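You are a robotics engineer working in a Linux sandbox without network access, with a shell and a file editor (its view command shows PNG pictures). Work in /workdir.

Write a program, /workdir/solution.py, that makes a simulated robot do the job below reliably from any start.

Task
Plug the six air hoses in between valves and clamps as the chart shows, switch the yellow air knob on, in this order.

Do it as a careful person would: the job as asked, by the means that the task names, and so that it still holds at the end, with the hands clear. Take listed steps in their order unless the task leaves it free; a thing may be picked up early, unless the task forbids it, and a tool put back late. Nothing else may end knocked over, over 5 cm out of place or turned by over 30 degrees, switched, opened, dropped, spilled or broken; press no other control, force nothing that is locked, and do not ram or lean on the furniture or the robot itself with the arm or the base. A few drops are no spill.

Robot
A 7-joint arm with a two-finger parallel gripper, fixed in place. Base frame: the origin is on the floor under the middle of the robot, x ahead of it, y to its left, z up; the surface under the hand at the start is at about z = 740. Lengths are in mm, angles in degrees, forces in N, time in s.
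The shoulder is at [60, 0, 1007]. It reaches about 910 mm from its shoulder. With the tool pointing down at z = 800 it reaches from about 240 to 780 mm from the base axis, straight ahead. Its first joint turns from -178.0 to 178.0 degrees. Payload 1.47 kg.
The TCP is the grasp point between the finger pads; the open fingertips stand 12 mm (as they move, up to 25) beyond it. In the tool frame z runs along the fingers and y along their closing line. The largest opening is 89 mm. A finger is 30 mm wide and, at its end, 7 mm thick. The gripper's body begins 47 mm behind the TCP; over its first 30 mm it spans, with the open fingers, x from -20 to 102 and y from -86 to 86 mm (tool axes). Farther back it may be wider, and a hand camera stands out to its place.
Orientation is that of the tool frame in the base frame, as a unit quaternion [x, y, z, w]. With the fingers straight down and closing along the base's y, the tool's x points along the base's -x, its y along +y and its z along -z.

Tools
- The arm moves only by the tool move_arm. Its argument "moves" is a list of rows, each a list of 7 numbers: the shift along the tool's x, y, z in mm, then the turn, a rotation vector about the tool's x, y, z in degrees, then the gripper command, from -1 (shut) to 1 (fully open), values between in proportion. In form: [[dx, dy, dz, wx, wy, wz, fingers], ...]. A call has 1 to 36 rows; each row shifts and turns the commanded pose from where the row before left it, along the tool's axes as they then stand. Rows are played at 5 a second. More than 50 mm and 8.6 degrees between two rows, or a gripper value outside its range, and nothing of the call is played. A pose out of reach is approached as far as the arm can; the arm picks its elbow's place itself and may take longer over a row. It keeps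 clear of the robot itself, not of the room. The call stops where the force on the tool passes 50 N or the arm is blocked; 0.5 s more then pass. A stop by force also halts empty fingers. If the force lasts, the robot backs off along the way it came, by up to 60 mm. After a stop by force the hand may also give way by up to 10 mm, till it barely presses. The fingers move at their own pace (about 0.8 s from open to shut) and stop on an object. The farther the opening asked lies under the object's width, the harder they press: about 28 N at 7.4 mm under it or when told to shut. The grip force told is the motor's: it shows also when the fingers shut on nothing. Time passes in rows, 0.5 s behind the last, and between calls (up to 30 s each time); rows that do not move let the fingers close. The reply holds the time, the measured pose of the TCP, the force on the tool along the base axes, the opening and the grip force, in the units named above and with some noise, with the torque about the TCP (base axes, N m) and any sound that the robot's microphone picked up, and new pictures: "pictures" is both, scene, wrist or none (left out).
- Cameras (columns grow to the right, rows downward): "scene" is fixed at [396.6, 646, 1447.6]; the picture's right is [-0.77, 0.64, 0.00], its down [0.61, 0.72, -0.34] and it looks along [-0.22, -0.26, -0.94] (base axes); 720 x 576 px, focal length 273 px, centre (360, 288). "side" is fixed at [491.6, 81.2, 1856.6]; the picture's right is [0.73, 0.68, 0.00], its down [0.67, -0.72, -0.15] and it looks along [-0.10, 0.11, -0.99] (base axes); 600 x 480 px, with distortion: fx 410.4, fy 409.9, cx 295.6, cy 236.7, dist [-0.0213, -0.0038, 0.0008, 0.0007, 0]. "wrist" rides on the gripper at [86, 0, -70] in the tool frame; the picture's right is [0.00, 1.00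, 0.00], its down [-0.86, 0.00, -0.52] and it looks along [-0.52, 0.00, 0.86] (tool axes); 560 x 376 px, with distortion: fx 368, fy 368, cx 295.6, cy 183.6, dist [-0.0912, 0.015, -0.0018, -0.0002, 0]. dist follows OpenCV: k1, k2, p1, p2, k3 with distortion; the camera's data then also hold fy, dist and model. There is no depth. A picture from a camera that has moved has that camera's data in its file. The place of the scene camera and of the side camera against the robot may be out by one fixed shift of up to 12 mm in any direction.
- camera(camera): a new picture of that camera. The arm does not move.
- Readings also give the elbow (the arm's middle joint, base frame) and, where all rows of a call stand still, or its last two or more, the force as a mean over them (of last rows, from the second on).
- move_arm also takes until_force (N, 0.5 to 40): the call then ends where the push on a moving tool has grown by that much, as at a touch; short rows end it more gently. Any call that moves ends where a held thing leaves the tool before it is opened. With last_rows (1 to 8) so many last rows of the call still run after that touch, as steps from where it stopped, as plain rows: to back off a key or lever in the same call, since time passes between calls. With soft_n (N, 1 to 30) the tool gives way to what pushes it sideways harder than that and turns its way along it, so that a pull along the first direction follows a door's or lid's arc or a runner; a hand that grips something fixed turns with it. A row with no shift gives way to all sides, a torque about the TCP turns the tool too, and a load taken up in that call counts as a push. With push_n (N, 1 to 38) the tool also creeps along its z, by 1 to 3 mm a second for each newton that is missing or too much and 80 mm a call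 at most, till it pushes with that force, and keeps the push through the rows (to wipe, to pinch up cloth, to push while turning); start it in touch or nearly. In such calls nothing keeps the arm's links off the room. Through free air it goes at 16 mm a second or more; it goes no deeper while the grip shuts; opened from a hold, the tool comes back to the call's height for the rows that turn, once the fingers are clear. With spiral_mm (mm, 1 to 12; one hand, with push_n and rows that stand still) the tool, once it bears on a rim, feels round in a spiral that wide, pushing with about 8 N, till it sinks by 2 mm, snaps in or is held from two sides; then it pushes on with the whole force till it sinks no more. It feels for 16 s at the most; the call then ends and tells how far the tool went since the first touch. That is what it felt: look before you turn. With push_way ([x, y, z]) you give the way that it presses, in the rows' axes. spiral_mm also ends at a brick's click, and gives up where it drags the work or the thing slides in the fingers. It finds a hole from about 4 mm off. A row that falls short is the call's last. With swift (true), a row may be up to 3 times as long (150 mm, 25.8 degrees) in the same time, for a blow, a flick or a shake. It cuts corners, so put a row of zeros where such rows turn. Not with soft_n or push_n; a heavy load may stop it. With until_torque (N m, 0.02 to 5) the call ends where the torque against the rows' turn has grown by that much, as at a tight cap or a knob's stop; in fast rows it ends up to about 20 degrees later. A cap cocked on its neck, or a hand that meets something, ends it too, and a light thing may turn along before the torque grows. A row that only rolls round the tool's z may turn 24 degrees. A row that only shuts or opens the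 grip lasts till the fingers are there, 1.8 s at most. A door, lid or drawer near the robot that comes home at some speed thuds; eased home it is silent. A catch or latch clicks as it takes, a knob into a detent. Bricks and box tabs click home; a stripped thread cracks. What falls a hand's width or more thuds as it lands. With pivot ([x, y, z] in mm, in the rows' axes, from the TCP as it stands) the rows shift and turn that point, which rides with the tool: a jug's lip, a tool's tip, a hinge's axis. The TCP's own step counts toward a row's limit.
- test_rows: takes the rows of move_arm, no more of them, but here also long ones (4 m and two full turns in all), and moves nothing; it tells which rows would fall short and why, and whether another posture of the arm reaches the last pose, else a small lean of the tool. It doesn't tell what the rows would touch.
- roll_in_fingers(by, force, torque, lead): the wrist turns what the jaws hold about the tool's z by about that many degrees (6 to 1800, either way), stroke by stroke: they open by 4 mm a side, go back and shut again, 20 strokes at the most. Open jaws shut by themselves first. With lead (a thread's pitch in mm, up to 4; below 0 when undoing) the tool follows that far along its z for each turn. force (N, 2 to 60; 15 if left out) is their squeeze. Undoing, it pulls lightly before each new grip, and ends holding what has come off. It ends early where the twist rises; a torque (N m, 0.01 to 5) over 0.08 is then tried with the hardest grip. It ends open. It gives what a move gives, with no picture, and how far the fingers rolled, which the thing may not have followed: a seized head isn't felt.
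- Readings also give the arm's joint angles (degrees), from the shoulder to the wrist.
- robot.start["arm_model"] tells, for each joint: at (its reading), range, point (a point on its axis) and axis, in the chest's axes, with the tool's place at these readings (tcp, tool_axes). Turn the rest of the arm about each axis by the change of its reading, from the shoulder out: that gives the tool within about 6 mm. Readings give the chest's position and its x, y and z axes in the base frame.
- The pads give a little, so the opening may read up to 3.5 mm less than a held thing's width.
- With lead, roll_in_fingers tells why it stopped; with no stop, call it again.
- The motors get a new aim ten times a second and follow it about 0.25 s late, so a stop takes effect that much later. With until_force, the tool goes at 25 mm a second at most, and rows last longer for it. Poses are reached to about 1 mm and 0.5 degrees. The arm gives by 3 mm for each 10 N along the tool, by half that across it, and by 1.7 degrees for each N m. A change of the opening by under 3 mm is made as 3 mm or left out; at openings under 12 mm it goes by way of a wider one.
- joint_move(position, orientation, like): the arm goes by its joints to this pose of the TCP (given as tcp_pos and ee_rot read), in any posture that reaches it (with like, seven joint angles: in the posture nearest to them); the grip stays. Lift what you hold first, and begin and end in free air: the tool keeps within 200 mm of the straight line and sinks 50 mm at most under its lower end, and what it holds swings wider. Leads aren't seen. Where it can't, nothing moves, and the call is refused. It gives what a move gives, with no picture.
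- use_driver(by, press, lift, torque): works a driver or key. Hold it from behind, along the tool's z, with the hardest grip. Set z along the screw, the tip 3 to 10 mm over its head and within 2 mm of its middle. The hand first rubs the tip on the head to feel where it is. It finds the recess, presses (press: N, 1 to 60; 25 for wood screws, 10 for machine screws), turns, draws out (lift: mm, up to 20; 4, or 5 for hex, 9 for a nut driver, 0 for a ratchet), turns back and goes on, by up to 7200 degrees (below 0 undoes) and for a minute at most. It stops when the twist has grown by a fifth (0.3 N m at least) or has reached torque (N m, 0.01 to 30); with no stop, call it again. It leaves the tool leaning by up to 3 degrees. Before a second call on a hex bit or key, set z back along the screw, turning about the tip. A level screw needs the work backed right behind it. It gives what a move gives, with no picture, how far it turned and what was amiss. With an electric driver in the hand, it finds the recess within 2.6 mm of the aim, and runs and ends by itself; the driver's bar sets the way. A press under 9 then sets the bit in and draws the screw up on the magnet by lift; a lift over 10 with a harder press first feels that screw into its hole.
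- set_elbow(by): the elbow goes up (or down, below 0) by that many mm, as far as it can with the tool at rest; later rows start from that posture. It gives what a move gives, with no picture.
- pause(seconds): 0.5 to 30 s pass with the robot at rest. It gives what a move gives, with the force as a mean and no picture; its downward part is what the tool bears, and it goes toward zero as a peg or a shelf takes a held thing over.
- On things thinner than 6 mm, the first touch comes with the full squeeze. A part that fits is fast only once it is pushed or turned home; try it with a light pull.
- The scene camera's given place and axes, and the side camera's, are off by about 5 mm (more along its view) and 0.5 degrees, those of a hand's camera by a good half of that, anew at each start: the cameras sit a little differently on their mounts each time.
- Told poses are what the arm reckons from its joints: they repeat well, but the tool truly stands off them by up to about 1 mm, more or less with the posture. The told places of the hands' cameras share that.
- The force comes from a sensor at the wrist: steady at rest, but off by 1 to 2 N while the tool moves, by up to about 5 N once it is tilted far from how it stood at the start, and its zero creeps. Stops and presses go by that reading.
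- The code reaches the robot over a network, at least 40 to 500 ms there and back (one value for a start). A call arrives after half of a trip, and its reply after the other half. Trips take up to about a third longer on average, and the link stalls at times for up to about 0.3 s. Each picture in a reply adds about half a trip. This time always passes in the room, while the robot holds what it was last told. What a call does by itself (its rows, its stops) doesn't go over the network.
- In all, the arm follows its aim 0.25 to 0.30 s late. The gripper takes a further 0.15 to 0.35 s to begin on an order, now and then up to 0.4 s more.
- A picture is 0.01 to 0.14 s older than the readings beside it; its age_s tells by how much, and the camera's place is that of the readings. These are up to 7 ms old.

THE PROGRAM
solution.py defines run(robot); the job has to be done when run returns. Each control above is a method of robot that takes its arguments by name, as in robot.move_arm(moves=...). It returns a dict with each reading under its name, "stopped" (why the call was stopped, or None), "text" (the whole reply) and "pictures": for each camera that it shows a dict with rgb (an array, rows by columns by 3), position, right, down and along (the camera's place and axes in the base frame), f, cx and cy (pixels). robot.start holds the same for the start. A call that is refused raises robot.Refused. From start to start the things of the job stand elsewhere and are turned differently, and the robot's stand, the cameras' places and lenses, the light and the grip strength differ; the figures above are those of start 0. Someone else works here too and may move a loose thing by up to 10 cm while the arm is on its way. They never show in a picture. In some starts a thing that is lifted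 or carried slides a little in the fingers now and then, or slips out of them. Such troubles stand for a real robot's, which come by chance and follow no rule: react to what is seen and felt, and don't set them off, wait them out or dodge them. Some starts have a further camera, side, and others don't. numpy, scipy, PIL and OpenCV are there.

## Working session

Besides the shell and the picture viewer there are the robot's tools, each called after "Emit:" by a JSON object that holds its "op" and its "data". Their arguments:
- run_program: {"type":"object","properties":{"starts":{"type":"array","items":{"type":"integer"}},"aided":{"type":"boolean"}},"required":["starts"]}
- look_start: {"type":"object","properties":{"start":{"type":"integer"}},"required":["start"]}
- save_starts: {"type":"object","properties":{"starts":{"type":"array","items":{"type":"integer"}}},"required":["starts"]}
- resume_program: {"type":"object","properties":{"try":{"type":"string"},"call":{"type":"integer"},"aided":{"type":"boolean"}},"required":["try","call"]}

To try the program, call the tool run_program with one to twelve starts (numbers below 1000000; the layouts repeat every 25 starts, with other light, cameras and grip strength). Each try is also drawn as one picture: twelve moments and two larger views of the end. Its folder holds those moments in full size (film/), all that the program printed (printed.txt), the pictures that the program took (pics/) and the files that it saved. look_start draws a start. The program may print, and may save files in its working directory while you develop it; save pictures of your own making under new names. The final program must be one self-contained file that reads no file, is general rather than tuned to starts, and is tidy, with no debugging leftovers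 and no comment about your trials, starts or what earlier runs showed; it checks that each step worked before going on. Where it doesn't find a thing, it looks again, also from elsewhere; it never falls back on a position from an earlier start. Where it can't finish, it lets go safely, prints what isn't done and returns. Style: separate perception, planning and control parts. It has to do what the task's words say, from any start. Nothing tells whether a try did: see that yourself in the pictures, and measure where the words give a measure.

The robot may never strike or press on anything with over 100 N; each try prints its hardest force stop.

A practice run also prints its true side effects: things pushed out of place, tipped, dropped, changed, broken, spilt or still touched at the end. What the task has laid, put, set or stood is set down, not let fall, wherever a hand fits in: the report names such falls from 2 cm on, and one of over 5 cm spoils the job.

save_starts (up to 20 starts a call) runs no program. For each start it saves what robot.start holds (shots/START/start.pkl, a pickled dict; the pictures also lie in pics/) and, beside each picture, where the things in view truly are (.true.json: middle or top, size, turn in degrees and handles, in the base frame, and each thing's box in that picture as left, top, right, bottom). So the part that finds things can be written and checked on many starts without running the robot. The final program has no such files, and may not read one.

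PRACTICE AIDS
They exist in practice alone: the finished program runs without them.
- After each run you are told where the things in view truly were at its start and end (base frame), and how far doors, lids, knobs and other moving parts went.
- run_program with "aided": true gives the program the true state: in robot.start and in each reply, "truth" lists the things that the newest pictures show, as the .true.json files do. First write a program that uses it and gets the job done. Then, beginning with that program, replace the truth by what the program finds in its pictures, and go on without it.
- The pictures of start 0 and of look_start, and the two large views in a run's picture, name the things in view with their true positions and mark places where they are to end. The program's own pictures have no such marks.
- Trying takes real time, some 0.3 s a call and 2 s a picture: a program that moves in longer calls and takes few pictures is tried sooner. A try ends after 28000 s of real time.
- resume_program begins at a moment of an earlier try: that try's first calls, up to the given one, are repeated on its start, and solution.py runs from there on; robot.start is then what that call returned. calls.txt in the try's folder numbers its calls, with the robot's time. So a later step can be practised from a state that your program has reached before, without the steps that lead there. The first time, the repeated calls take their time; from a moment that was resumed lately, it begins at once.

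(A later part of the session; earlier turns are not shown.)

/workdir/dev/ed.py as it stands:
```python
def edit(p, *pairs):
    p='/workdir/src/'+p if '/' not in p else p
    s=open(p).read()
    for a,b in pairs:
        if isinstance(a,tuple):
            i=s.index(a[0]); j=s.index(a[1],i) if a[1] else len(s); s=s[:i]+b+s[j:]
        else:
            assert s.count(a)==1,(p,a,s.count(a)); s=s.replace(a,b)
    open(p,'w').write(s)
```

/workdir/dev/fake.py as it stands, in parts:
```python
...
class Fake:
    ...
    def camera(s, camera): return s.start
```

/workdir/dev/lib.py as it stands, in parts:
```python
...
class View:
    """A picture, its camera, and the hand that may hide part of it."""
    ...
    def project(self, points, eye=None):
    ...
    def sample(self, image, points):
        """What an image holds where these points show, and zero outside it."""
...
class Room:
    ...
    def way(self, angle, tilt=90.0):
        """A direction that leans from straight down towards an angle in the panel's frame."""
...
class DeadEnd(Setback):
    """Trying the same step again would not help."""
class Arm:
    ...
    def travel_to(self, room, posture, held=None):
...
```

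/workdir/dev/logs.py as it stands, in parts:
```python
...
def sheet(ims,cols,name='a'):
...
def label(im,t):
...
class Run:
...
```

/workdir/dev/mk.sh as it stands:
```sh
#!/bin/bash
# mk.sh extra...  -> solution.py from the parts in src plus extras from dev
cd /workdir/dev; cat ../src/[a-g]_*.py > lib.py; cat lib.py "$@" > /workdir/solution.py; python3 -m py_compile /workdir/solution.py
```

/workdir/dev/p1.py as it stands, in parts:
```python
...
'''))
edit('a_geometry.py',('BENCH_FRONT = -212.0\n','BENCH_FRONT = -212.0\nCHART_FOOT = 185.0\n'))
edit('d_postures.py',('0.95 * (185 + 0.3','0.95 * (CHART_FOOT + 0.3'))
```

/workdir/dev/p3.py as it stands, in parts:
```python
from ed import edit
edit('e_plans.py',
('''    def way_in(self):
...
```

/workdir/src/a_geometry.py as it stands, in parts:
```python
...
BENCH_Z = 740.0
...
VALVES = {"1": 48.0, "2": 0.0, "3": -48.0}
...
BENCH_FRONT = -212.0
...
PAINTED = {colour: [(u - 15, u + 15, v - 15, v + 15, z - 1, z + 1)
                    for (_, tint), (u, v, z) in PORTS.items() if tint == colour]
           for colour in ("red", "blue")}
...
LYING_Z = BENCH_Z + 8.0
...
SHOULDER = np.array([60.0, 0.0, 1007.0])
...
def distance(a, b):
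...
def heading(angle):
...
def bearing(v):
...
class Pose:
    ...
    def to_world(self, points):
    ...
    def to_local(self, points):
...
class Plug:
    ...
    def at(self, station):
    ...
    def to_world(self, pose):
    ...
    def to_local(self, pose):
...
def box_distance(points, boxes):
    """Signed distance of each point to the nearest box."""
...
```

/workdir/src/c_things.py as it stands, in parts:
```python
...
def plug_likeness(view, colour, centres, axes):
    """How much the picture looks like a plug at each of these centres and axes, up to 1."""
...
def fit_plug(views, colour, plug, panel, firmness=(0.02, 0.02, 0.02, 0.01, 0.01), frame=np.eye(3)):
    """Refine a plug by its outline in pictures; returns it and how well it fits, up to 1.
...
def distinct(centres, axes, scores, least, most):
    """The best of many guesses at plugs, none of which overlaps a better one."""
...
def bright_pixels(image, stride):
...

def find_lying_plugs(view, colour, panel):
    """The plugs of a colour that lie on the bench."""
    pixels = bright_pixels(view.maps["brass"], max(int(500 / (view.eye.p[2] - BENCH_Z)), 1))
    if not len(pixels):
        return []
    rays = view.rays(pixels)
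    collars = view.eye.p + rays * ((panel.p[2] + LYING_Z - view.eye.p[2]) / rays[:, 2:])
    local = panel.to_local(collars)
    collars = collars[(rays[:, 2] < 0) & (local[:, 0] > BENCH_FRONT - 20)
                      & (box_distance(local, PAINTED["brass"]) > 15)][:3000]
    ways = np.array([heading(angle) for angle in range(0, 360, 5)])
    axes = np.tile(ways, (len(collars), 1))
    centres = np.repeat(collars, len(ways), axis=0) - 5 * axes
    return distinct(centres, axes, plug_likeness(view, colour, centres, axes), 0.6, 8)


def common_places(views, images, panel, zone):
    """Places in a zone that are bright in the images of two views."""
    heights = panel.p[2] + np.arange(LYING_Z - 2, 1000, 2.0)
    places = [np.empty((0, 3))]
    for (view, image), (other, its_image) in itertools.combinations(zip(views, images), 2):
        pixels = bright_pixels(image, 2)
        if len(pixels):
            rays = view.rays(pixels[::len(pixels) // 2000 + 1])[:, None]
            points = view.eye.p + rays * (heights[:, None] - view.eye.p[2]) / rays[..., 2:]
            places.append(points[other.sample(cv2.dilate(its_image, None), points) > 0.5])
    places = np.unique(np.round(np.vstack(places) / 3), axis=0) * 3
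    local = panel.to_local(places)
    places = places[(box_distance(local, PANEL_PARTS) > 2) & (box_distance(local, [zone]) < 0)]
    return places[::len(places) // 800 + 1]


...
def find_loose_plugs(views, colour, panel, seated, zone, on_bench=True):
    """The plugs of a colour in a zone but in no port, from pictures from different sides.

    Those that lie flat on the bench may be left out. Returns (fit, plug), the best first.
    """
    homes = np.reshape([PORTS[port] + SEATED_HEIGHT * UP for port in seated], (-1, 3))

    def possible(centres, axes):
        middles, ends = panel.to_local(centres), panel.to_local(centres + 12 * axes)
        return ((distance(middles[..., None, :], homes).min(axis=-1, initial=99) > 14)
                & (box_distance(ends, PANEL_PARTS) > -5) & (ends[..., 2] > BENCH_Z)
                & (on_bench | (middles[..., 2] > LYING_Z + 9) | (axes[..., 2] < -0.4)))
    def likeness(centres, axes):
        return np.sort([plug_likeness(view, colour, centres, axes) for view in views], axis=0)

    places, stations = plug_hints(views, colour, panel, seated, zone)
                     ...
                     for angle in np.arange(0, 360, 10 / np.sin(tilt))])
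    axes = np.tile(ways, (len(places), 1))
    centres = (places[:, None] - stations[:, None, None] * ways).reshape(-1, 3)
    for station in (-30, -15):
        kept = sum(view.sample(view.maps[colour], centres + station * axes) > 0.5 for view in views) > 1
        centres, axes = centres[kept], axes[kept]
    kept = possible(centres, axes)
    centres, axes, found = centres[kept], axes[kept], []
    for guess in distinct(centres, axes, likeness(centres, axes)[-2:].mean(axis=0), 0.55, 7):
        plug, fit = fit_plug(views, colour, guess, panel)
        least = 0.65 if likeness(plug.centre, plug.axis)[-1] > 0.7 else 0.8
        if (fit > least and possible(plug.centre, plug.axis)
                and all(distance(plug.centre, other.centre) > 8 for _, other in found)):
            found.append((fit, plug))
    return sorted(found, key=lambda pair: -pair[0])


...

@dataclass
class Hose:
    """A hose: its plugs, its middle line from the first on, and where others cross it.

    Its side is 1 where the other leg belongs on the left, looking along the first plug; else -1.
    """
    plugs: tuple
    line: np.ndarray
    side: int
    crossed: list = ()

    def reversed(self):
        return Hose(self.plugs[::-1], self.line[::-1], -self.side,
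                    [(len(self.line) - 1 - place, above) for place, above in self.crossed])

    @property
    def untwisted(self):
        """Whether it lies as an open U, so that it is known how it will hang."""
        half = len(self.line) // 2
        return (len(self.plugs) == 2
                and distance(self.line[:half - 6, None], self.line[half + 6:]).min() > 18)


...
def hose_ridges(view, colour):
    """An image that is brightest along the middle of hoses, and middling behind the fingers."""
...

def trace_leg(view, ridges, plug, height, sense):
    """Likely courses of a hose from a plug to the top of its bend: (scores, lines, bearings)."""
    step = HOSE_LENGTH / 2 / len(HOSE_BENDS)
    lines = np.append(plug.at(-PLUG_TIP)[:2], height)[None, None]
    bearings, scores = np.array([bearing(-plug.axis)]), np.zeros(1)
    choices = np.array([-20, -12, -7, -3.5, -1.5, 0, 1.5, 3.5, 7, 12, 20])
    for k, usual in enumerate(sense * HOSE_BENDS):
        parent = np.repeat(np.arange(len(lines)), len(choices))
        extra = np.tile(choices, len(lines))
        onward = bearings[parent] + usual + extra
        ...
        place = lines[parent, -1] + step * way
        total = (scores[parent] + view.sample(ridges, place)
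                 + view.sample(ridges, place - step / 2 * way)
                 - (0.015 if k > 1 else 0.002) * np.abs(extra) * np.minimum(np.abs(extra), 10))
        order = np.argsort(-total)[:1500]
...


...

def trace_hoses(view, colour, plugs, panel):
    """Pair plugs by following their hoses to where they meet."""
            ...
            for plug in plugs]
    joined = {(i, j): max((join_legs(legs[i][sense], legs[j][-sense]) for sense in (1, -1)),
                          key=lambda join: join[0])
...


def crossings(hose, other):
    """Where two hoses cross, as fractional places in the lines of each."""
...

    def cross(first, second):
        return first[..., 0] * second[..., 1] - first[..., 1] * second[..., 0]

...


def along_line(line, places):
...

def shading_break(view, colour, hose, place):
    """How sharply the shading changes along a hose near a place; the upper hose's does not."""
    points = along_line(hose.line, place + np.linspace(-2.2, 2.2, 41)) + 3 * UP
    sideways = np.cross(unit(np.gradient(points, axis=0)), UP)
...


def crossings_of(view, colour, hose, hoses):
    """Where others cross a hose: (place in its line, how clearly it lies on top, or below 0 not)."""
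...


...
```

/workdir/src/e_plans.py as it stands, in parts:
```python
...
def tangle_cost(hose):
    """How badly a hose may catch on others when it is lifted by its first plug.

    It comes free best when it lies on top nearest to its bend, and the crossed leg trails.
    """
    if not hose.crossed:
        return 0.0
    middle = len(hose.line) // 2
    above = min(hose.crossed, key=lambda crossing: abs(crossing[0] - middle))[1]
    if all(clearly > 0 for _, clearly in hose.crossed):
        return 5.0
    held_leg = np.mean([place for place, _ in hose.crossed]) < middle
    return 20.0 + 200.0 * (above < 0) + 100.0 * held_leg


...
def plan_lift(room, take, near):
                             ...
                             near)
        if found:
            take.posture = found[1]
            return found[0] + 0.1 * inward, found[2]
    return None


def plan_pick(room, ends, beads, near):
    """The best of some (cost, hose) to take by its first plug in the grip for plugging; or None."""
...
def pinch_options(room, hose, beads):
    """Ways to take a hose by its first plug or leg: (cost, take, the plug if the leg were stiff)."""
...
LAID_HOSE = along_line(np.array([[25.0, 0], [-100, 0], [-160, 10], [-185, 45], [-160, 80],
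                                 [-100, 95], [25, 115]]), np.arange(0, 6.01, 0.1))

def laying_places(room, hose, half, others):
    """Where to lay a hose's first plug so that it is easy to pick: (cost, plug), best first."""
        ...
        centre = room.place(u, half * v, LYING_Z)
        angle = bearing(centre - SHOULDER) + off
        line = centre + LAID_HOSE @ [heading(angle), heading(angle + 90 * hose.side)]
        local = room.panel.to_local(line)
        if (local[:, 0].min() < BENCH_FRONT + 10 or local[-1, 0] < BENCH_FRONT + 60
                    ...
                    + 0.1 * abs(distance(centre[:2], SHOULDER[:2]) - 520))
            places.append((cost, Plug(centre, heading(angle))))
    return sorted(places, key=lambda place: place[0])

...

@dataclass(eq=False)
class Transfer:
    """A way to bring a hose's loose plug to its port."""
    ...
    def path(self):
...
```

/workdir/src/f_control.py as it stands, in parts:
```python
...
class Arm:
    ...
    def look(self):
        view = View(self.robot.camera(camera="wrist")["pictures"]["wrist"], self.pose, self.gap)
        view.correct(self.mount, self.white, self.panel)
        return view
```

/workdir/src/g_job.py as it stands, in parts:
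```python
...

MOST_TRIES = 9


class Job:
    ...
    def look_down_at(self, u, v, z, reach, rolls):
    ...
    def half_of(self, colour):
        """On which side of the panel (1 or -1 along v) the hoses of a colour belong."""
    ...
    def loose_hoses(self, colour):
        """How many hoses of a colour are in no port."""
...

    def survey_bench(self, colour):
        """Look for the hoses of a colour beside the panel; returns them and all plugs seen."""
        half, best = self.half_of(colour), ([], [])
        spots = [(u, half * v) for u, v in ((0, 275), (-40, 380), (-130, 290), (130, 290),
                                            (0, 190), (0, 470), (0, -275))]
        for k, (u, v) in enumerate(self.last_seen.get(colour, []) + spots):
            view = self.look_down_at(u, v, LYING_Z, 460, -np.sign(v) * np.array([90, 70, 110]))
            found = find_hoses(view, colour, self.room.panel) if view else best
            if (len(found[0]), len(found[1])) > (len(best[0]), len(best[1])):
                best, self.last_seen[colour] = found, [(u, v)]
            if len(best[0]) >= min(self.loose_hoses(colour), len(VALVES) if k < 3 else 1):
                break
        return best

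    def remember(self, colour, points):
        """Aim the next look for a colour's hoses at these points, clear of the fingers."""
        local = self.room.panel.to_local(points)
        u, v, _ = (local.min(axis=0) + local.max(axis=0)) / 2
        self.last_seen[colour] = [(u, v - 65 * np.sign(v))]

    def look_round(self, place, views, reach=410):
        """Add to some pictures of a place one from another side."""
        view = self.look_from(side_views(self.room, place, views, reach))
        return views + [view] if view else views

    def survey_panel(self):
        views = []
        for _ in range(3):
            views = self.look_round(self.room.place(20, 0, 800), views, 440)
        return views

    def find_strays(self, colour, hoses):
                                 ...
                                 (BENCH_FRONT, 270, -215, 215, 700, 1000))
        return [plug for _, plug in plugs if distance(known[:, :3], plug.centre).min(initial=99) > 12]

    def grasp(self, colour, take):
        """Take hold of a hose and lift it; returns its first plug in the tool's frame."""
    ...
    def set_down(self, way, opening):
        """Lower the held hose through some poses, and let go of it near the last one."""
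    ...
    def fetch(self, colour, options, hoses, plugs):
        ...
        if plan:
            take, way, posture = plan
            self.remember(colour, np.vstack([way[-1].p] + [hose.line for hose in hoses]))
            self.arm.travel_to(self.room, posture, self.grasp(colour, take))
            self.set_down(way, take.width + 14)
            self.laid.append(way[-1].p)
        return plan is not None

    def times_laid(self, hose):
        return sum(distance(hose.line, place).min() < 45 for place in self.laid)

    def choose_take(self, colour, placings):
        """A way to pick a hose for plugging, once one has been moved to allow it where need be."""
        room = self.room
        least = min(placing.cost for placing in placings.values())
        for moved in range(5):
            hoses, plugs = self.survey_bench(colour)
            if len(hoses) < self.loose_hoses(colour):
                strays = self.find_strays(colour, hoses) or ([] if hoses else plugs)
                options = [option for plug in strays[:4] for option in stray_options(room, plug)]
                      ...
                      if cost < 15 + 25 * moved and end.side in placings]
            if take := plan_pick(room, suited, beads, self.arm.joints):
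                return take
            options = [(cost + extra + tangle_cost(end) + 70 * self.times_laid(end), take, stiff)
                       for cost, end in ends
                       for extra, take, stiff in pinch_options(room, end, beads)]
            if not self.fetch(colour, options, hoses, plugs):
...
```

```bash
cd /workdir/dev; cat > /tmp/e.py <<'EOF'
import sys; sys.path.insert(0,'/workdir/dev')
from ed import edit
edit('c_things.py',
(('def find_lying_plugs(','def common_places('),'''def guess_lying_plugs(view, colour, panel):
    """Centres, axes and likeness of plugs that may lie where a picture shows brass."""
    pixels = bright_pixels(view.maps["brass"], max(int(500 / (view.eye.p[2] - BENCH_Z)), 1))
    rays = view.rays(pixels) if len(pixels) else np.empty((0, 3))
    collars = view.eye.p + rays * ((panel.p[2] + LYING_Z - view.eye.p[2]) / rays[:, 2:])
    local = panel.to_local(collars)
    collars = collars[(rays[:, 2] < 0) & (local[:, 0] > BENCH_FRONT - 20)
                      & (box_distance(local, PAINTED["brass"]) > 15)][:3000]
    ways = np.array([heading(angle) for angle in range(0, 360, 5)])
    axes = np.tile(ways, (len(collars), 1))
    centres = np.repeat(collars, len(ways), axis=0) - 5 * axes
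    return centres, axes, plug_likeness(view, colour, centres, axes)


def find_lying_plugs(views, colour, panel):
    """The plugs of a colour that lie on the bench."""
    guesses = zip(*(guess_lying_plugs(view, colour, panel) for view in views))
    return distinct(*map(np.concatenate, guesses), 0.6, 8)


'''),
('''    Those that lie flat on the bench may be left out. Returns (fit, plug), the best first.''',
'''    Those that lie flat on the bench may be left out. Returns (sureness, plug), the surest first.'''),
('''        return np.sort([plug_likeness(view, colour, centres, axes) for view in views], axis=0)
''','''        each = [plug_likeness(view, colour, centres, axes) for view in views]
        return np.sort(each, axis=0)[-2:].mean(axis=0)
'''),
(('''    for guess in distinct(centres, axes, likeness''','''    return sorted(found'''),'''    for guess in distinct(centres, axes, likeness(centres, axes), 0.55, 7):
        plug, fit = fit_plug(views, colour, guess, panel)
        sureness = (fit + likeness(plug.centre, plug.axis)) / 2
        if (min(fit, sureness) > 0.6 and possible(plug.centre, plug.axis)
                and all(distance(plug.centre, other.centre) > 8 for _, other in found)):
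            found.append((sureness, plug))
'''),
('''    Its side is 1 where the other leg belongs on the left, looking along the first plug; else -1.
''','''    Its side is 1 where the other leg belongs on the left, looking along the first plug; else -1.
    Where its own legs cross, hooked tells how clearly the first lies under the other (or over it,
    below 0).
'''),
('''    crossed: list = ()

''','''    crossed: list = ()
    hooked: float = 0.0

'''),
('''[(len(self.line) - 1 - place, above) for place, above in self.crossed])''','''[(len(self.line) - 1 - place, above) for place, above in self.crossed],
                    -self.hooked)'''),
('def trace_leg(view, ridges, plug','def trace_leg(ridges, plug'),
('''(scores[parent] + view.sample(ridges, place)
                 + view.sample(ridges, place - step / 2 * way)''','''(scores[parent] + ridges(place) + ridges(place - step / 2 * way)'''),
(('def trace_hoses(','    joined = {'),'''def trace_hoses(views, colour, plugs, panel):
    """Pair plugs by following their hoses to where they meet."""
    images, height = [hose_ridges(view, colour) for view in views], panel.p[2] + BENCH_Z + 4

    def ridges(points):
        return np.max([view.sample(image, points) for view, image in zip(views, images)], axis=0)

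    legs = [{sense: trace_leg(ridges, plug, height, sense) for sense in (1, -1)} for plug in plugs]
'''),
(('def crossings(hose','    def cross('),'''def crossings(line, other):
    """Where two lines cross, as fractional places in each."""
    a, b = line[:-1, None, :2], other[None, :-1, :2]
    da, db = np.diff(line, axis=0)[:, None, :2], np.diff(other, axis=0)[None, :, :2]

'''),
('def shading_break(view, colour, hose, place)','def shading_break(view, colour, line, place)'),
('along_line(hose.line, place + np','along_line(line, place + np'),
(('def crossings_of(',None),'''def overlaps(views, colour, line, other):
    """Where another line crosses one: (place, how clearly this one is on top, or below 0 under)."""
    found = []
    for place, its in crossings(line, other):
        around = along_line(line, place + np.arange(-2, 3))
        view = max(views, key=lambda view: view.sample(view.unhidden, around).sum())
        found.append((place, np.log(shading_break(view, colour, other, its)
                                    / shading_break(view, colour, line, place))))
    return found


def find_hoses(views, colour, panel):
    """The hoses of a colour on the bench, and all plugs seen there."""
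    plugs = find_lying_plugs(views, colour, panel)
    hoses = trace_hoses(views, colour, plugs, panel)
    for hose in hoses:
        hose.crossed = [crossing for other in hoses if other is not hose
                        for crossing in overlaps(views, colour, hose.line, other.line)]
        legs = np.array_split(hose.line, 2)
        hose.hooked = -sum(above for _, above in overlaps(views, colour, *legs))
    return hoses, plugs
'''))
edit('g_job.py',
(('    def survey_bench(','    def look_round('),'''    def survey_bench(self, colour):
        """Look for the hoses of a colour beside the panel; returns them and all plugs seen.

        The looks go to where hoses were last, to plugs whose hose is not yet traced, and further.
        """
        room, half = self.room, self.half_of(colour)
        usual = [room.place(u, half * v, LYING_Z) for u, v in (
            (0, 340), (-40, 445), (-130, 355), (130, 355), (0, 255), (0, 535), (0, -340))]
        hoses, plugs, views, seen = [], [], [], []
        while len(hoses) < min(self.loose_hoses(colour), len(VALVES) if len(seen) < 4 else 1):
            paired = [id(plug) for hose in hoses for plug in hose.plugs]
            odd = [plug.at(-70) for plug in plugs if id(plug) not in paired]
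            spots = [spot for spot in odd + self.last_seen.get(colour, []) + usual
                     if all(distance(spot, other) > 55 for other in seen)]
            if not spots:
                break
            seen.append(spots[0])
            u, v, _ = room.panel.to_local(spots[0])
            outward = 1 if v > 0 else -1
            if view := self.look_down_at(u, v - 65 * outward, LYING_Z, 460,
                                         -outward * np.array([90, 70, 110])):
                views.append(view)
                hoses, plugs = find_hoses(views, colour, room.panel)
        return hoses, plugs

    def remember(self, colour, lines):
        """Aim the next looks for a colour's hoses at these lines: at all, then at each."""
        self.last_seen[colour] = [(points.min(axis=0) + points.max(axis=0)) / 2
                                  for points in [np.vstack(lines), *lines] if lines]

'''),
('''        return [plug for _, plug in plugs if distance(known[:, :3], plug.centre).min(initial=99) > 12]''',
'''        return [plug for sureness, plug in plugs
                if sureness > SURE and distance(known[:, :3], plug.centre).min(initial=99) > 12]'''),
('MOST_TRIES = 9\n','MOST_TRIES = 9\nSURE = 0.72\n'),
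(('''            take, way, posture = plan
''','    def choose_take('),'''            take, way, posture = plan
            self.remember(colour, [hose.line for hose in hoses])
            held = self.grasp(colour, take)
            self.arm.travel_to(self.room, posture, held)
            self.set_down(way, take.width + 14)
            laid = held.to_world(way[-1])
            self.laid.append(laid.centre)
            self.remember(colour, [laid_line(laid, take.hose.side)]
                          + [hose.line for hose in hoses if hose is not take.hose])
        return plan is not None

    def repeat_cost(self, hose):
        """What speaks against moving a hose once more, above all by the same plug."""
        laid = np.reshape(self.laid, (-1, 3))
        return sum(50 * np.sum(distance(laid, plug.centre) < 25)
                   for plug in hose.plugs + hose.plugs[:1])

'''),
('''            options = [(cost + extra + tangle_cost(end) + 70 * self.times_laid(end), take, stiff)
                       for cost, end in ends
                       for extra, take, stiff in pinch_options(room, end, beads)]''',
'''            options = [(cost * end.untwisted + extra + tangle_cost(end) + self.repeat_cost(end),
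                        take, stiff) for cost, end in ends
                       for extra, take, stiff in pinch_options(room, end, beads)]'''),
('''            if take := plan_pick(room, suited, beads, self.arm.joints):
                return take''','''            if take := plan_pick(room, suited, beads, self.arm.joints):
                self.remember(colour, [hose.line for hose in hoses
                                       if take.hose.plugs[0] not in hose.plugs])
                return take'''),
('''            if found:
                return max(found, key=lambda pair: pair[0] - distance(pair[1].centre, likely) / 800)[1], views
        raise DeadEnd("the loose plug was not found")''','''            if found and found[0][0] > SURE:
                break
        if not found:
            raise DeadEnd("the loose plug was not found")
        _, plug = max(found, key=lambda pair: pair[0] - distance(pair[1].centre, likely) / 800)
        return plug, views'''))
edit('a_geometry.py',('''@dataclass
class Plug:''','''@dataclass(eq=False)
class Plug:'''))
edit('g_job.py',('''            paired = [id(plug) for hose in hoses for plug in hose.plugs]
            odd = [plug.at(-70) for plug in plugs if id(plug) not in paired]''','''            odd = [plug.at(-70) for plug in plugs if not any(plug in hose.plugs for hose in hoses)]'''),
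('''                                  for points in [np.vstack(lines), *lines] if lines]''','''                                  for points in ([np.vstack(lines), *lines] if lines else [])]'''))
edit('e_plans.py',
('''def laying_places(''','''def laid_line(plug, side):
    angle = bearing(plug.axis)
    return plug.centre + LAID_HOSE @ [heading(angle), heading(angle + 90 * side)]


def laying_places('''),
('''        angle = bearing(centre - SHOULDER) + off
        line = centre + LAID_HOSE @ [heading(angle), heading(angle + 90 * hose.side)]
''','''        plug = Plug(centre, heading(bearing(centre - SHOULDER) + off))
        line = laid_line(plug, hose.side)
'''),
('places.append((cost, Plug(centre, heading(angle))))','places.append((cost, plug))'),
('''    It comes free best when it lies on top nearest to its bend, and the crossed leg trails.
    """
    if not hose.crossed:
        return 0.0
''','''    It comes free best when it lies on top nearest to its bend, and the crossed leg trails. Its own
    other leg stays hooked over the lifted one if it lies across that.
    """
    own = 90.0 * (hose.hooked > 0)
    if not hose.crossed:
        return own
'''),
('''        return 5.0
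''','''        return own + 5.0
'''),
('return 20.0 + 200.0','return own + 20.0 + 200.0'))
EOF
python3 /tmp/e.py; ./mk.sh tap.py; cat > t20.py <<'EOF'
from logs import *
import time
def show(run,groups,colour):
    r=Run(run); out=[]
    for g in groups:
        vs=[r.views[min(r.views,key=lambda k:abs(k-c))] for c in g]; t=time.time()
        hoses,plugs=find_hoses(vs,colour,r.P); t=time.time()-t
        print(run,g,'%.1fs'%t,len(plugs),[(h.side,bool(h.untwisted),'hk %.2f'%h.hooked,[r.P.to_local(p.centre)[:2].round().astype(int).tolist() for p in h.plugs]) for h in hoses])
        for h in hoses:
            if h.hooked:
                v=vs[-1]; place=crossings(*np.array_split(h.line,2))[0][0]; c=v.project(along_line(h.line,np.array(place)))
                im=cv2.resize(cv2.getRectSubPix(v.rgb,(70,70),tuple(map(float,c))),None,fx=3,fy=3,interpolation=cv2.INTER_CUBIC)
                top=h.reversed() if h.hooked>0 else h; pl=min([a for a,_ in crossings(*np.array_split(top.line,2))])
                for k in (-3,3): cv2.circle(im,tuple(((v.project(along_line(top.line,np.array(pl+k)))-c+35)*3).astype(int).tolist()),4,(255,255,255),-1)
                out.append(label(im,'%d %.2f'%(g[0],abs(h.hooked))))
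    return out
if __name__=='__main__':
    ims=show('026_start0',[[102],[356],[371],[387],[403],[419]],'blue')+show('026_start17',[[100],[100,102],[113],[127],[141,143],[479],[493]],'blue')+show('026_start17',[[217],[234],[305],[582],[597],[612]],'red')
    ims+=show('026_start13',[[30,32],[57,59],[141,143],[169,171]],'blue')+show('026_start13',[[361,363],[361,363,365,367]],'red')
    sheet(ims,7)
EOF
python3 t20.py
```

```text
026_start0 [102] 0.3s 5 [(-1, True, 'hk 0.00', [[-30, 310], [1, 226]]), (1, False, 'hk 0.07', [[110, 264], [114, 274]])]
026_start0 [356] 0.1s 2 [(-1, False, 'hk -1.77', [[97, 262], [123, 293]])]
026_start0 [371] 0.1s 2 [(1, False, 'hk 1.06', [[-2, 224], [-2, 184]])]
026_start0 [387] 0.1s 2 [(-1, False, 'hk -1.72', [[-1, 185], [3, 226]])]
026_start0 [403] 0.1s 2 [(1, False, 'hk 0.81', [[3, 227], [2, 185]])]
026_start0 [419] 0.1s 2 [(-1, False, 'hk -1.57', [[0, 186], [3, 227]])]
026_start17 [100] 0.2s 3 [(-1, False, 'hk 1.65', [[129, 316], [102, 286]])]
026_start17 [100, 102] 0.3s 3 [(-1, False, 'hk -0.75', [[129, 316], [102, 286]])]
026_start17 [113] 0.2s 4 [(-1, True, 'hk 0.00', [[-67, 538], [7, 470]]), (1, False, 'hk 1.01', [[134, 319], [117, 299]])]
026_start17 [127] 0.3s 5 [(-1, False, 'hk 0.92', [[-26, 484], [-34, 510]]), (1, False, 'hk 0.77', [[133, 318], [114, 300]])]
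026_start17 [141, 143] 0.3s 3 [(1, False, 'hk 1.30', [[132, 320], [116, 301]])]
026_start17 [479] 0.1s 2 [(1, False, 'hk 1.00', [[135, 317], [118, 299]])]
026_start17 [493] 0.1s 2 [(1, False, 'hk 1.47', [[4, 477], [8, 454]])]
026_start17 [217] 0.4s 6 [(1, True, 'hk 0.00', [[-114, -239], [-155, -257]]), (-1, True, 'hk 0.00', [[45, -272], [93, -259]]), (-1, False, 'hk 1.68', [[3, -228], [-36, -233]])]
026_start17 [234] 0.4s 6 [(1, False, 'hk -1.41', [[-36, -233], [4, -230]]), (-1, True, 'hk 0.00', [[45, -272], [93, -261]]), (-1, True, 'hk 0.00', [[-25, -426], [-115, -477]])]
026_start17 [305] 0.2s 4 [(1, False, 'hk -1.34', [[-36, -233], [4, -231]]), (-1, True, 'hk 0.00', [[44, -275], [94, -261]])]
026_start17 [582] 0.1s 2 [(-1, False, 'hk 1.52', [[4, -229], [-36, -233]])]
026_start17 [597] 0.1s 2 [(-1, False, 'hk 1.49', [[-28, -226], [-53, -203]])]
026_start17 [612] 0.1s 2 [(-1, False, 'hk 1.55', [[-27, -225], [-53, -199]])]
026_start13 [30, 32] 0.5s 5 [(-1, True, 'hk 0.00', [[32, 274], [-24, 223]]), (1, True, 'hk 0.00', [[-168, 253], [-115, 240]])]
026_start13 [57, 59] 0.5s 6 [(1, True, 'hk 0.00', [[55, 315], [-26, 378]]), (1, True, 'hk 0.00', [[-134, 258], [-117, 252]])]
026_start13 [141, 143] 0.2s 3 [(1, True, 'hk 0.00', [[-134, 257], [-118, 251]])]
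026_start13 [169, 171] 0.2s 3 [(1, False, 'hk -1.24', [[-1, 233], [-5, 212]])]
026_start13 [361, 363] 0.3s 4 [(1, True, 'hk 0.00', [[102, -228], [46, -226]]), (1, True, 'hk 0.00', [[-20, -300], [-75, -227]])]
026_start13 [361, 363, 365, 367] 0.6s 4 [(-1, True, 'hk 0.00', [[47, -225], [99, -228]]), (1, True, 'hk 0.00', [[-21, -300], [-73, -224]])]
```

View /workdir/tmp/a.png

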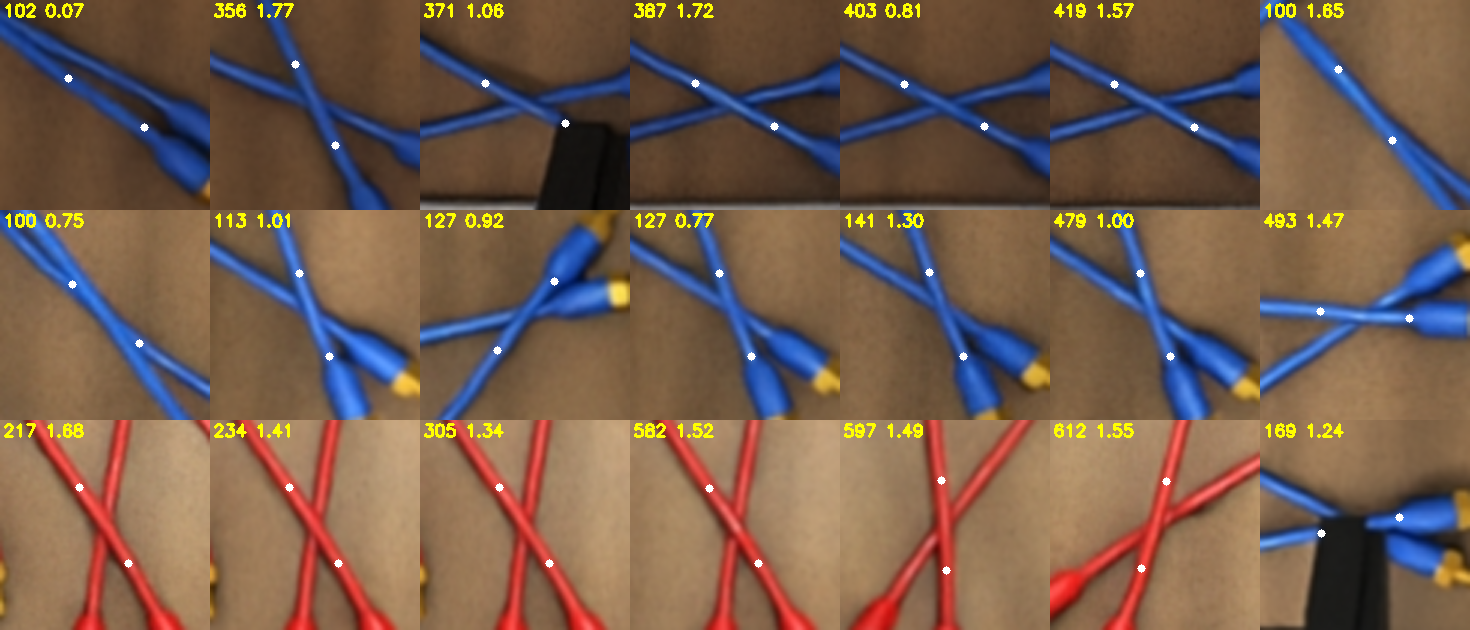

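```bash
cd /workdir/dev; python3 - <<'EOF'
from logs import *
r=Run('026_start2'); print(r.log[2][2].keys()); print(r.log[2][2]['text'][:300])
from ed import edit
edit('f_control.py',('''        view = View(self.robot.camera(camera="wrist")["pictures"]["wrist"], self.pose, self.gap)
''','''        reply = self.robot.camera(camera="wrist")
        self.sounds += str(reply.get("heard") or "")
        view = View(reply["pictures"]["wrist"], self.pose, self.gap)
'''))
EOF
./mk.sh tap.py
```

```text
dict_keys(['stopped', 'text', 'taken', 'truth', 'pictures'])
taken
```

Emit:
{"op": "run_program", "data": {"starts": [26,28,29,30,31,32,33,34], "aided": true}}

```text
start 26: the program ran to its end; ended at 1409 s after 668 calls; force stops 0; side effects: none; picture: runs/027_start26/film.png
truly, at the start (base frame, mm): blue air hose middle [55.0, 512.0, 744.0]; blue hose plug middle [91.0, 402.0, 748.0], turned -93.0 degrees; blue hose plug middle [136.0, 429.0, 748.0], turned -14.0 degrees; blue air hose middle [145.0, 606.0, 744.0]; blue hose plug middle [173.0, 494.0, 748.0], turned -98.0 degrees; blue hose plug middle [219.0, 517.0, 748.0], turned -19.0 degrees; blue air hose middle [217.0, 671.0, 744.0]; blue hose plug middle [254.0, 561.0, 748.0], turned -93.0 degrees; blue hose plug middle [298.0, 588.0, 748.0], turned -14.0 degrees; red air hose middle [625.0, 5.0, 744.0]; red hose plug middle [513.0, 27.0, 748.0], turned 29.0 degrees; red hose plug middle [532.0, 75.0, 748.0], turned -44.0 degrees; red air hose middle [680.0, 84.0, 744.0]; red hose plug middle [575.0, 136.0, 748.0], turned -13.0 degrees; red hose plug middle [610.0, 175.0, 748.0], turned -90.0 degrees; red air hose middle [767.0, 155.0, 744.0]
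truly, at the end (base frame, mm): blue air hose middle [393.0, 363.0, 908.0]; blue hose plug middle [345.0, 342.0, 799.0], turned -151.0 degrees; blue hose plug middle [424.0, 354.0, 797.0], turned 83.0 degrees; blue air hose middle [375.0, 372.0, 900.0]; blue hose plug middle [378.0, 308.0, 801.0], turned 129.0 degrees; blue hose plug middle [345.0, 432.0, 797.0], turned 29.0 degrees; blue air hose middle [468.0, 291.0, 902.0]; blue hose plug middle [503.0, 274.0, 797.0], turned 37.0 degrees; blue hose plug middle [412.0, 274.0, 799.0], turned -14.0 degrees; red air hose middle [412.0, 348.0, 900.0]; red hose plug middle [318.0, 315.0, 799.0], turned -98.0 degrees; red hose plug middle [474.0, 403.0, 798.0], turned 105.0 degrees; red air hose middle [359.0, 381.0, 894.0]; red hose plug middle [351.0, 281.0, 799.0], turned -46.0 degrees; red hose plug middle [394.0, 482.0, 798.0], turned -49.0 degrees; red air hose middle [469.0, 285.0, 896.0]
Setback at the blue hose 2-A: the plug did not find its port
Done: six hoses are plugged in and the air is on.
real 2368 cpu 72 robot 1408 calls 669

start 28: the program ran to its end; ended at 1136 s after 520 calls; force stops 0; side effects: none; picture: runs/027_start28/film.png
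truly, at the start (base frame, mm): blue air hose middle [157.0, 427.0, 744.0]; blue hose plug middle [196.0, 319.0, 748.0], turned -92.0 degrees; blue hose plug middle [240.0, 347.0, 748.0], turned -13.0 degrees; blue air hose middle [239.0, 529.0, 744.0]; blue hose plug middle [275.0, 419.0, 748.0], turned -94.0 degrees; blue hose plug middle [319.0, 445.0, 748.0], turned -15.0 degrees; blue air hose middle [277.0, 620.0, 744.0]; blue hose plug middle [328.0, 516.0, 748.0], turned -86.0 degrees; blue hose plug middle [368.0, 549.0, 748.0], turned -7.0 degrees; red air hose middle [651.0, -67.0, 744.0]; red hose plug middle [555.0, -2.0, 748.0], turned -1.0 degrees; red hose plug middle [593.0, 33.0, 748.0], turned -88.0 degrees; red air hose middle [721.0, -23.0, 749.0]; red hose plug middle [645.0, 53.0, 750.0], turned -167.0 degrees; red hose plug middle [688.0, 83.0, 749.0], turned -160.0 degrees; red air hose middle [736.0, 51.0, 747.0]
truly, at the end (base frame, mm): blue air hose middle [442.0, 305.0, 903.0]; blue hose plug middle [416.0, 362.0, 797.0], turned -89.0 degrees; blue hose plug middle [449.0, 237.0, 799.0], turned -32.0 degrees; blue air hose middle [464.0, 291.0, 909.0]; blue hose plug middle [415.0, 271.0, 800.0], turned -145.0 degrees; blue hose plug middle [495.0, 283.0, 797.0], turned 50.0 degrees; blue air hose middle [542.0, 221.0, 902.0]; blue hose plug middle [574.0, 204.0, 798.0], turned 29.0 degrees; blue hose plug middle [483.0, 203.0, 800.0], turned -2.0 degrees; red air hose middle [481.0, 279.0, 900.0]; red hose plug middle [388.0, 244.0, 799.0], turned -106.0 degrees; red hose plug middle [544.0, 332.0, 797.0], turned 106.0 degrees; red air hose middle [545.0, 214.0, 895.0]; red hose plug middle [623.0, 253.0, 797.0], turned 179.0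 degrees; red hose plug middle [457.0, 176.0, 799.0], turned 123.0 degrees; red air hose middle [432.0, 310.0, 897.0]
Done: six hoses are plugged in and the air is on.
real 1764 cpu 63 robot 1135 calls 521

start 29: the program ran to its end; ended at 3331 s after 1429 calls; force stops 0; side effects: none; picture: runs/027_start29/film.png
truly, at the start (base frame, mm): blue air hose middle [153.0, 482.0, 744.0]; blue hose plug middle [228.0, 393.0, 748.0], turned -85.0 degrees; blue hose plug middle [258.0, 434.0, 748.0], turned 29.0 degrees; blue air hose middle [243.0, 510.0, 744.0]; blue hose plug middle [330.0, 432.0, 748.0], turned -66.0 degrees; blue hose plug middle [354.0, 479.0, 748.0], turned 19.0 degrees; blue air hose middle [267.0, 591.0, 744.0]; blue hose plug middle [370.0, 538.0, 748.0], turned -37.0 degrees; blue hose plug middle [382.0, 588.0, 748.0], turned 26.0 degrees; red air hose middle [658.0, -44.0, 746.0]; red hose plug middle [559.0, 20.0, 748.0], turned -122.0 degrees; red hose plug middle [600.0, 55.0, 749.0], turned -155.0 degrees; red air hose middle [725.0, -21.0, 746.0]; red hose plug middle [680.0, 86.0, 748.0], turned -10.0 degrees; red hose plug middle [730.0, 95.0, 748.0], turned -1.0 degrees; red air hose middle [815.0, 119.0, 744.0]
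truly, at the end (base frame, mm): blue air hose middle [312.0, 386.0, 762.0]; blue hose plug middle [297.0, 251.0, 749.0], turned 166.0 degrees; blue hose plug middle [244.0, 476.0, 748.0], turned -8.0 degrees; blue air hose middle [510.0, 326.0, 903.0]; blue hose plug middle [530.0, 318.0, 797.0], turned -47.0 degrees; blue hose plug middle [451.0, 306.0, 799.0], turned 114.0 degrees; blue air hose middle [493.0, 343.0, 904.0]; blue hose plug middle [451.0, 397.0, 797.0], turned -60.0 degrees; blue hose plug middle [484.0, 272.0, 800.0], turned -21.0 degrees; red air hose middle [476.0, 349.0, 895.0]; red hose plug middle [458.0, 246.0, 799.0], turned -43.0 degrees; red hose plug middle [500.0, 447.0, 797.0], turned -77.0 degrees; red air hose middle [507.0, 320.0, 896.0]; red hose plug middle [580.0, 367.0, 797.0], turned 166.0 degrees; red hose plug middle [424.0, 279.0, 799.0], turned 122.0 degrees; red air hose middle [665.0, 212.0, 769.0]
Setback at the blue hose 2-A: the loose plug stands where it cannot be taken
Setback at the red hose 1-B: the arm was stopped: stopped in row 6: the held thing left the tool; the commanded pose is now the measured one
Setback at the blue hose 3-C: no blue hose came to lie so that it can be picked
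Setback at the blue hose 3-C: no blue hose came to lie so that it can be picked
Setback at the blue hose 3-C: no blue hose came to lie so that it can be picked
Setback at the blue hose 3-C: the arm was stopped: stopped in row 7: the held thing left the tool; the commanded pose is now the measured one
Setback at the blue hose 3-C: no blue hose came to lie so that it can be picked
Setback at the blue hose 3-C: the arm was stopped: stopped in row 6: the held thing left the tool; the commanded pose is now the measured one
Setback at the blue hose 3-C: no blue hose came to lie so that it can be picked
Setback at the blue hose 3-C: the arm was stopped: stopped in row 4: the held thing left the tool; the commanded pose is now the measured one
Setback at the blue hose 3-C: the arm was stopped: stopped in row 9: the held thing left the tool; the commanded pose is now the measured one
Gave up, as the arm was stopped: stopped in row 9: the held thing left the tool; the commanded pose is now the measured one. Not done: the blue hose 3-C, the red hose 3-C, the air knob.
real 6008 cpu 240 robot 3331 calls 1430

start 30: the program ran to its end; ended at 1213 s after 537 calls; force stops 0; side effects: none; picture: runs/027_start30/film.png
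truly, at the start (base frame, mm): blue air hose middle [52.0, 543.0, 744.0]; blue hose plug middle [139.0, 467.0, 748.0], turned -63.0 degrees; blue hose plug middle [164.0, 512.0, 748.0], turned 16.0 degrees; blue air hose middle [150.0, 652.0, 744.0]; blue hose plug middle [214.0, 555.0, 748.0], turned -79.0 degrees; blue hose plug middle [250.0, 592.0, 748.0], turned 0.0 degrees; blue air hose middle [243.0, 724.0, 744.0]; blue hose plug middle [283.0, 615.0, 748.0], turned -92.0 degrees; blue hose plug middle [326.0, 643.0, 748.0], turned -13.0 degrees; red air hose middle [527.0, 3.0, 744.0]; red hose plug middle [477.0, 108.0, 748.0], turned -137.0 degrees; red hose plug middle [528.0, 119.0, 748.0], turned -147.0 degrees; red air hose middle [693.0, 146.0, 744.0]; red hose plug middle [588.0, 196.0, 748.0], turned 8.0 degrees; red hose plug middle [620.0, 236.0, 748.0], turned -79.0 degrees; red air hose middle [755.0, 262.0, 744.0]
truly, at the end (base frame, mm): blue air hose middle [393.0, 426.0, 906.0]; blue hose plug middle [424.0, 424.0, 797.0], turned -110.0 degrees; blue hose plug middle [345.0, 412.0, 799.0], turned 116.0 degrees; blue air hose middle [381.0, 448.0, 893.0]; blue hose plug middle [378.0, 379.0, 799.0], turned 71.0 degrees; blue hose plug middle [345.0, 503.0, 797.0], turned 27.0 degrees; blue air hose middle [474.0, 357.0, 898.0]; blue hose plug middle [503.0, 345.0, 797.0], turned 31.0 degrees; blue hose plug middle [412.0, 344.0, 799.0], turned -11.0 degrees; red air hose middle [392.0, 447.0, 895.0]; red hose plug middle [318.0, 386.0, 799.0], turned -122.0 degrees; red hose plug middle [473.0, 474.0, 797.0], turned -154.0 degrees; red air hose middle [377.0, 455.0, 899.0]; red hose plug middle [352.0, 352.0, 799.0], turned -61.0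 degrees; red hose plug middle [395.0, 553.0, 797.0], turned -120.0 degrees; red air hose middle [470.0, 353.0, 891.0]
Done: six hoses are plugged in and the air is on.
real 2018 cpu 86 robot 1213 calls 538

start 31: the program ran to its end; ended at 1279 s after 557 calls; force stops 0; side effects: none; picture: runs/027_start31/film.png
truly, at the start (base frame, mm): blue air hose middle [118.0, 480.0, 746.0]; blue hose plug middle [155.0, 370.0, 748.0], turned 23.0 degrees; blue hose plug middle [195.0, 396.0, 749.0], turned 46.0 degrees; blue air hose middle [154.0, 540.0, 746.0]; blue hose plug middle [241.0, 467.0, 748.0], turned -103.0 degrees; blue hose plug middle [264.0, 503.0, 748.0], turned -116.0 degrees; blue air hose middle [344.0, 668.0, 744.0]; blue hose plug middle [345.0, 553.0, 748.0], turned -112.0 degrees; blue hose plug middle [395.0, 564.0, 748.0], turned -32.0 degrees; red air hose middle [524.0, -87.0, 742.0]; red hose plug middle [465.0, 13.0, 748.0], turned -163.0 degrees; red hose plug middle [514.0, 28.0, 748.0], turned -156.0 degrees; red air hose middle [731.0, 33.0, 746.0]; red hose plug middle [620.0, 64.0, 748.0], turned -100.0 degrees; red hose plug middle [633.0, 77.0, 749.0], turned -128.0 degrees; red air hose middle [794.0, 72.0, 746.0]
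truly, at the end (base frame, mm): blue air hose middle [508.0, 256.0, 899.0]; blue hose plug middle [539.0, 239.0, 797.0], turned 28.0 degrees; blue hose plug middle [448.0, 238.0, 799.0], turned -10.0 degrees; blue air hose middle [414.0, 342.0, 901.0]; blue hose plug middle [381.0, 397.0, 797.0], turned -89.0 degrees; blue hose plug middle [413.0, 272.0, 800.0], turned -43.0 degrees; blue air hose middle [432.0, 312.0, 907.0]; blue hose plug middle [460.0, 319.0, 798.0], turned -61.0 degrees; blue hose plug middle [380.0, 306.0, 800.0], turned 89.0 degrees; red air hose middle [448.0, 312.0, 898.0]; red hose plug middle [353.0, 279.0, 799.0], turned -83.0 degrees; red hose plug middle [509.0, 368.0, 798.0], turned 110.0 degrees; red air hose middle [512.0, 255.0, 898.0]; red hose plug middle [588.0, 288.0, 797.0], turned -178.0 degrees; red hose plug middle [421.0, 212.0, 799.0], turned 135.0 degrees; red air hose middle [403.0, 345.0, 897.0]
Setback at the blue hose 1-B: the arm was stopped: stopped in row 8: the held thing left the tool; the commanded pose is now the measured one
Setback at the blue hose 2-A: the arm was stopped: stopped in row 5: the held thing left the tool; the commanded pose is now the measured one
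Done: six hoses are plugged in and the air is on.
real 2018 cpu 75 robot 1279 calls 558

start 32: the program ran to its end; ended at 2207 s after 1078 calls; force stops 0; side effects: none; picture: runs/027_start32/film.png
truly, at the start (base frame, mm): blue air hose middle [143.0, 580.0, 744.0]; blue hose plug middle [162.0, 466.0, 748.0], turned -67.0 degrees; blue hose plug middle [210.0, 486.0, 748.0], turned -15.0 degrees; blue air hose middle [183.0, 659.0, 745.0]; blue hose plug middle [250.0, 571.0, 748.0], turned 140.0 degrees; blue hose plug middle [274.0, 602.0, 749.0], turned 169.0 degrees; blue air hose middle [306.0, 736.0, 744.0]; blue hose plug middle [333.0, 623.0, 748.0], turned -98.0 degrees; blue hose plug middle [379.0, 646.0, 748.0], turned -19.0 degrees; red air hose middle [597.0, -20.0, 744.0]; red hose plug middle [527.0, 73.0, 748.0], turned -20.0 degrees; red hose plug middle [575.0, 94.0, 748.0], turned -107.0 degrees; red air hose middle [635.0, 86.0, 744.0]; red hose plug middle [541.0, 154.0, 748.0], turned -3.0 degrees; red hose plug middle [581.0, 188.0, 748.0], turned -90.0 degrees; red air hose middle [742.0, 186.0, 744.0]
truly, at the end (base frame, mm): blue air hose middle [430.0, 401.0, 904.0]; blue hose plug middle [459.0, 389.0, 798.0], turned -108.0 degrees; blue hose plug middle [380.0, 377.0, 799.0], turned 118.0 degrees; blue air hose middle [401.0, 409.0, 895.0]; blue hose plug middle [381.0, 468.0, 797.0], turned -165.0 degrees; blue hose plug middle [414.0, 343.0, 799.0], turned -123.0 degrees; blue air hose middle [205.0, 416.0, 759.0]; blue hose plug middle [277.0, 523.0, 748.0], turned -44.0 degrees; blue hose plug middle [277.0, 329.0, 749.0], turned -169.0 degrees; red air hose middle [398.0, 421.0,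 893.0]; red hose plug middle [387.0, 317.0, 800.0], turned -45.0 degrees; red hose plug middle [430.0, 517.0, 797.0], turned -75.0 degrees; red air hose middle [435.0, 388.0, 895.0]; red hose plug middle [509.0, 438.0, 798.0], turned 152.0 degrees; red hose plug middle [353.0, 350.0, 800.0], turned 139.0 degrees; red air hose middle [742.0, 186.0, 744.0]
Setback at the blue hose 1-B: the plug does not lie well in the fingers
Setback at the blue hose 2-A: the loose plug was not found
Setback at the blue hose 3-C: the loose plug stands where it cannot be taken
Setback at the blue hose 3-C: the fingers shut to 0 mm instead of 6 mm
Setback at the blue hose 3-C: the hose is not where it was seen
Setback at the blue hose 3-C: no blue hose was found
Setback at the blue hose 3-C: no blue hose was found
Setback at the blue hose 3-C: no blue hose was found
Setback at the blue hose 3-C: no blue hose was found
Setback at the blue hose 3-C: no blue hose was found
Setback at the blue hose 3-C: no blue hose was found
Gave up, as no blue hose was found. Not done: the blue hose 3-C, the red hose 3-C, the air knob.
real 3871 cpu 194 robot 2207 calls 1079

start 33: the program ran to its end; ended at 1255 s after 481 calls; force stops 0; side effects: none; picture: runs/027_start33/film.png
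truly, at the start (base frame, mm): blue air hose middle [3.0, 573.0, 744.0]; blue hose plug middle [46.0, 466.0, 748.0], turned -90.0 degrees; blue hose plug middle [89.0, 495.0, 748.0], turned -11.0 degrees; blue air hose middle [114.0, 672.0, 746.0]; blue hose plug middle [105.0, 555.0, 748.0], turned 5.0 degrees; blue hose plug middle [157.0, 565.0, 749.0], turned 17.0 degrees; blue air hose middle [146.0, 687.0, 765.0]; blue hose plug middle [243.0, 633.0, 749.0], turned -121.0 degrees; blue hose plug middle [250.0, 652.0, 747.0], turned -112.0 degrees; red air hose middle [522.0, -29.0, 744.0]; red hose plug middle [432.0, 44.0, 748.0], turned -6.0 degrees; red hose plug middle [473.0, 76.0, 748.0], turned -93.0 degrees; red air hose middle [582.0, 98.0, 744.0]; red hose plug middle [515.0, 192.0, 748.0], turned -21.0 degrees; red hose plug middle [562.0, 212.0, 748.0], turned -108.0 degrees; red air hose middle [691.0, 188.0, 744.0]
truly, at the end (base frame, mm): blue air hose middle [364.0, 384.0, 910.0]; blue hose plug middle [309.0, 377.0, 799.0], turned -150.0 degrees; blue hose plug middle [389.0, 389.0, 798.0], turned 23.0 degrees; blue air hose middle [336.0, 406.0, 898.0]; blue hose plug middle [343.0, 343.0, 800.0], turned 74.0 degrees; blue hose plug middle [310.0, 468.0, 797.0], turned 22.0 degrees; blue air hose middle [435.0, 330.0, 901.0]; blue hose plug middle [468.0, 310.0, 797.0], turned 31.0 degrees; blue hose plug middle [377.0, 309.0, 799.0], turned -40.0 degrees; red air hose middle [325.0, 419.0, 895.0]; red hose plug middle [316.0, 316.0, 800.0], turned -49.0 degrees; red hose plug middle [359.0, 517.0, 798.0], turned -67.0 degrees; red air hose middle [354.0, 412.0, 895.0]; red hose plug middle [282.0, 350.0, 799.0], turned -107.0 degrees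; red hose plug middle [438.0, 438.0, 797.0], turned -129.0 degrees; red air hose middle [434.0, 324.0, 897.0]
Done: six hoses are plugged in and the air is on.
real 1853 cpu 64 robot 1254 calls 482

start 34: the program ran to its end; ended at 1166 s after 542 calls; force stops 0; side effects: none; picture: runs/027_start34/film.png
truly, at the start (base frame, mm): blue air hose middle [52.0, 514.0, 744.0]; blue hose plug middle [114.0, 416.0, 748.0], turned -79.0 degrees; blue hose plug middle [150.0, 453.0, 748.0], turned 0.0 degrees; blue air hose middle [153.0, 641.0, 744.0]; blue hose plug middle [182.0, 530.0, 748.0], turned -112.0 degrees; blue hose plug middle [228.0, 552.0, 748.0], turned -12.0 degrees; blue air hose middle [248.0, 665.0, 744.0]; blue hose plug middle [310.0, 566.0, 748.0], turned -52.0 degrees; blue hose plug middle [345.0, 604.0, 748.0], turned 4.0 degrees; red air hose middle [554.0, -2.0, 746.0]; red hose plug middle [447.0, 50.0, 748.0], turned -123.0 degrees; red hose plug middle [481.0, 80.0, 748.0], turned -107.0 degrees; red air hose middle [598.0, 58.0, 747.0]; red hose plug middle [524.0, 139.0, 749.0], turned 59.0 degrees; red hose plug middle [555.0, 170.0, 748.0], turned 19.0 degrees; red air hose middle [782.0, 188.0, 744.0]
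truly, at the end (base frame, mm): blue air hose middle [393.0, 368.0, 908.0]; blue hose plug middle [345.0, 342.0, 799.0], turned -151.0 degrees; blue hose plug middle [424.0, 354.0, 797.0], turned 44.0 degrees; blue air hose middle [371.0, 373.0, 898.0]; blue hose plug middle [378.0, 308.0, 799.0], turned 84.0 degrees; blue hose plug middle [345.0, 432.0, 797.0], turned 28.0 degrees; blue air hose middle [471.0, 296.0, 898.0]; blue hose plug middle [503.0, 275.0, 797.0], turned 29.0 degrees; blue hose plug middle [412.0, 273.0, 799.0], turned -45.0 degrees; red air hose middle [363.0, 383.0, 897.0]; red hose plug middle [352.0, 281.0, 800.0], turned -48.0 degrees; red hose plug middle [395.0, 482.0, 797.0], turned -93.0 degrees; red air hose middle [472.0, 295.0, 899.0]; red hose plug middle [386.0, 247.0, 800.0], turned -46.0 degrees; red hose plug middle [553.0, 324.0, 797.0], turned -4.0 degrees; red air hose middle [413.0, 348.0, 899.0]
Done: six hoses are plugged in and the air is on.
real 1956 cpu 65 robot 1165 calls 543
```

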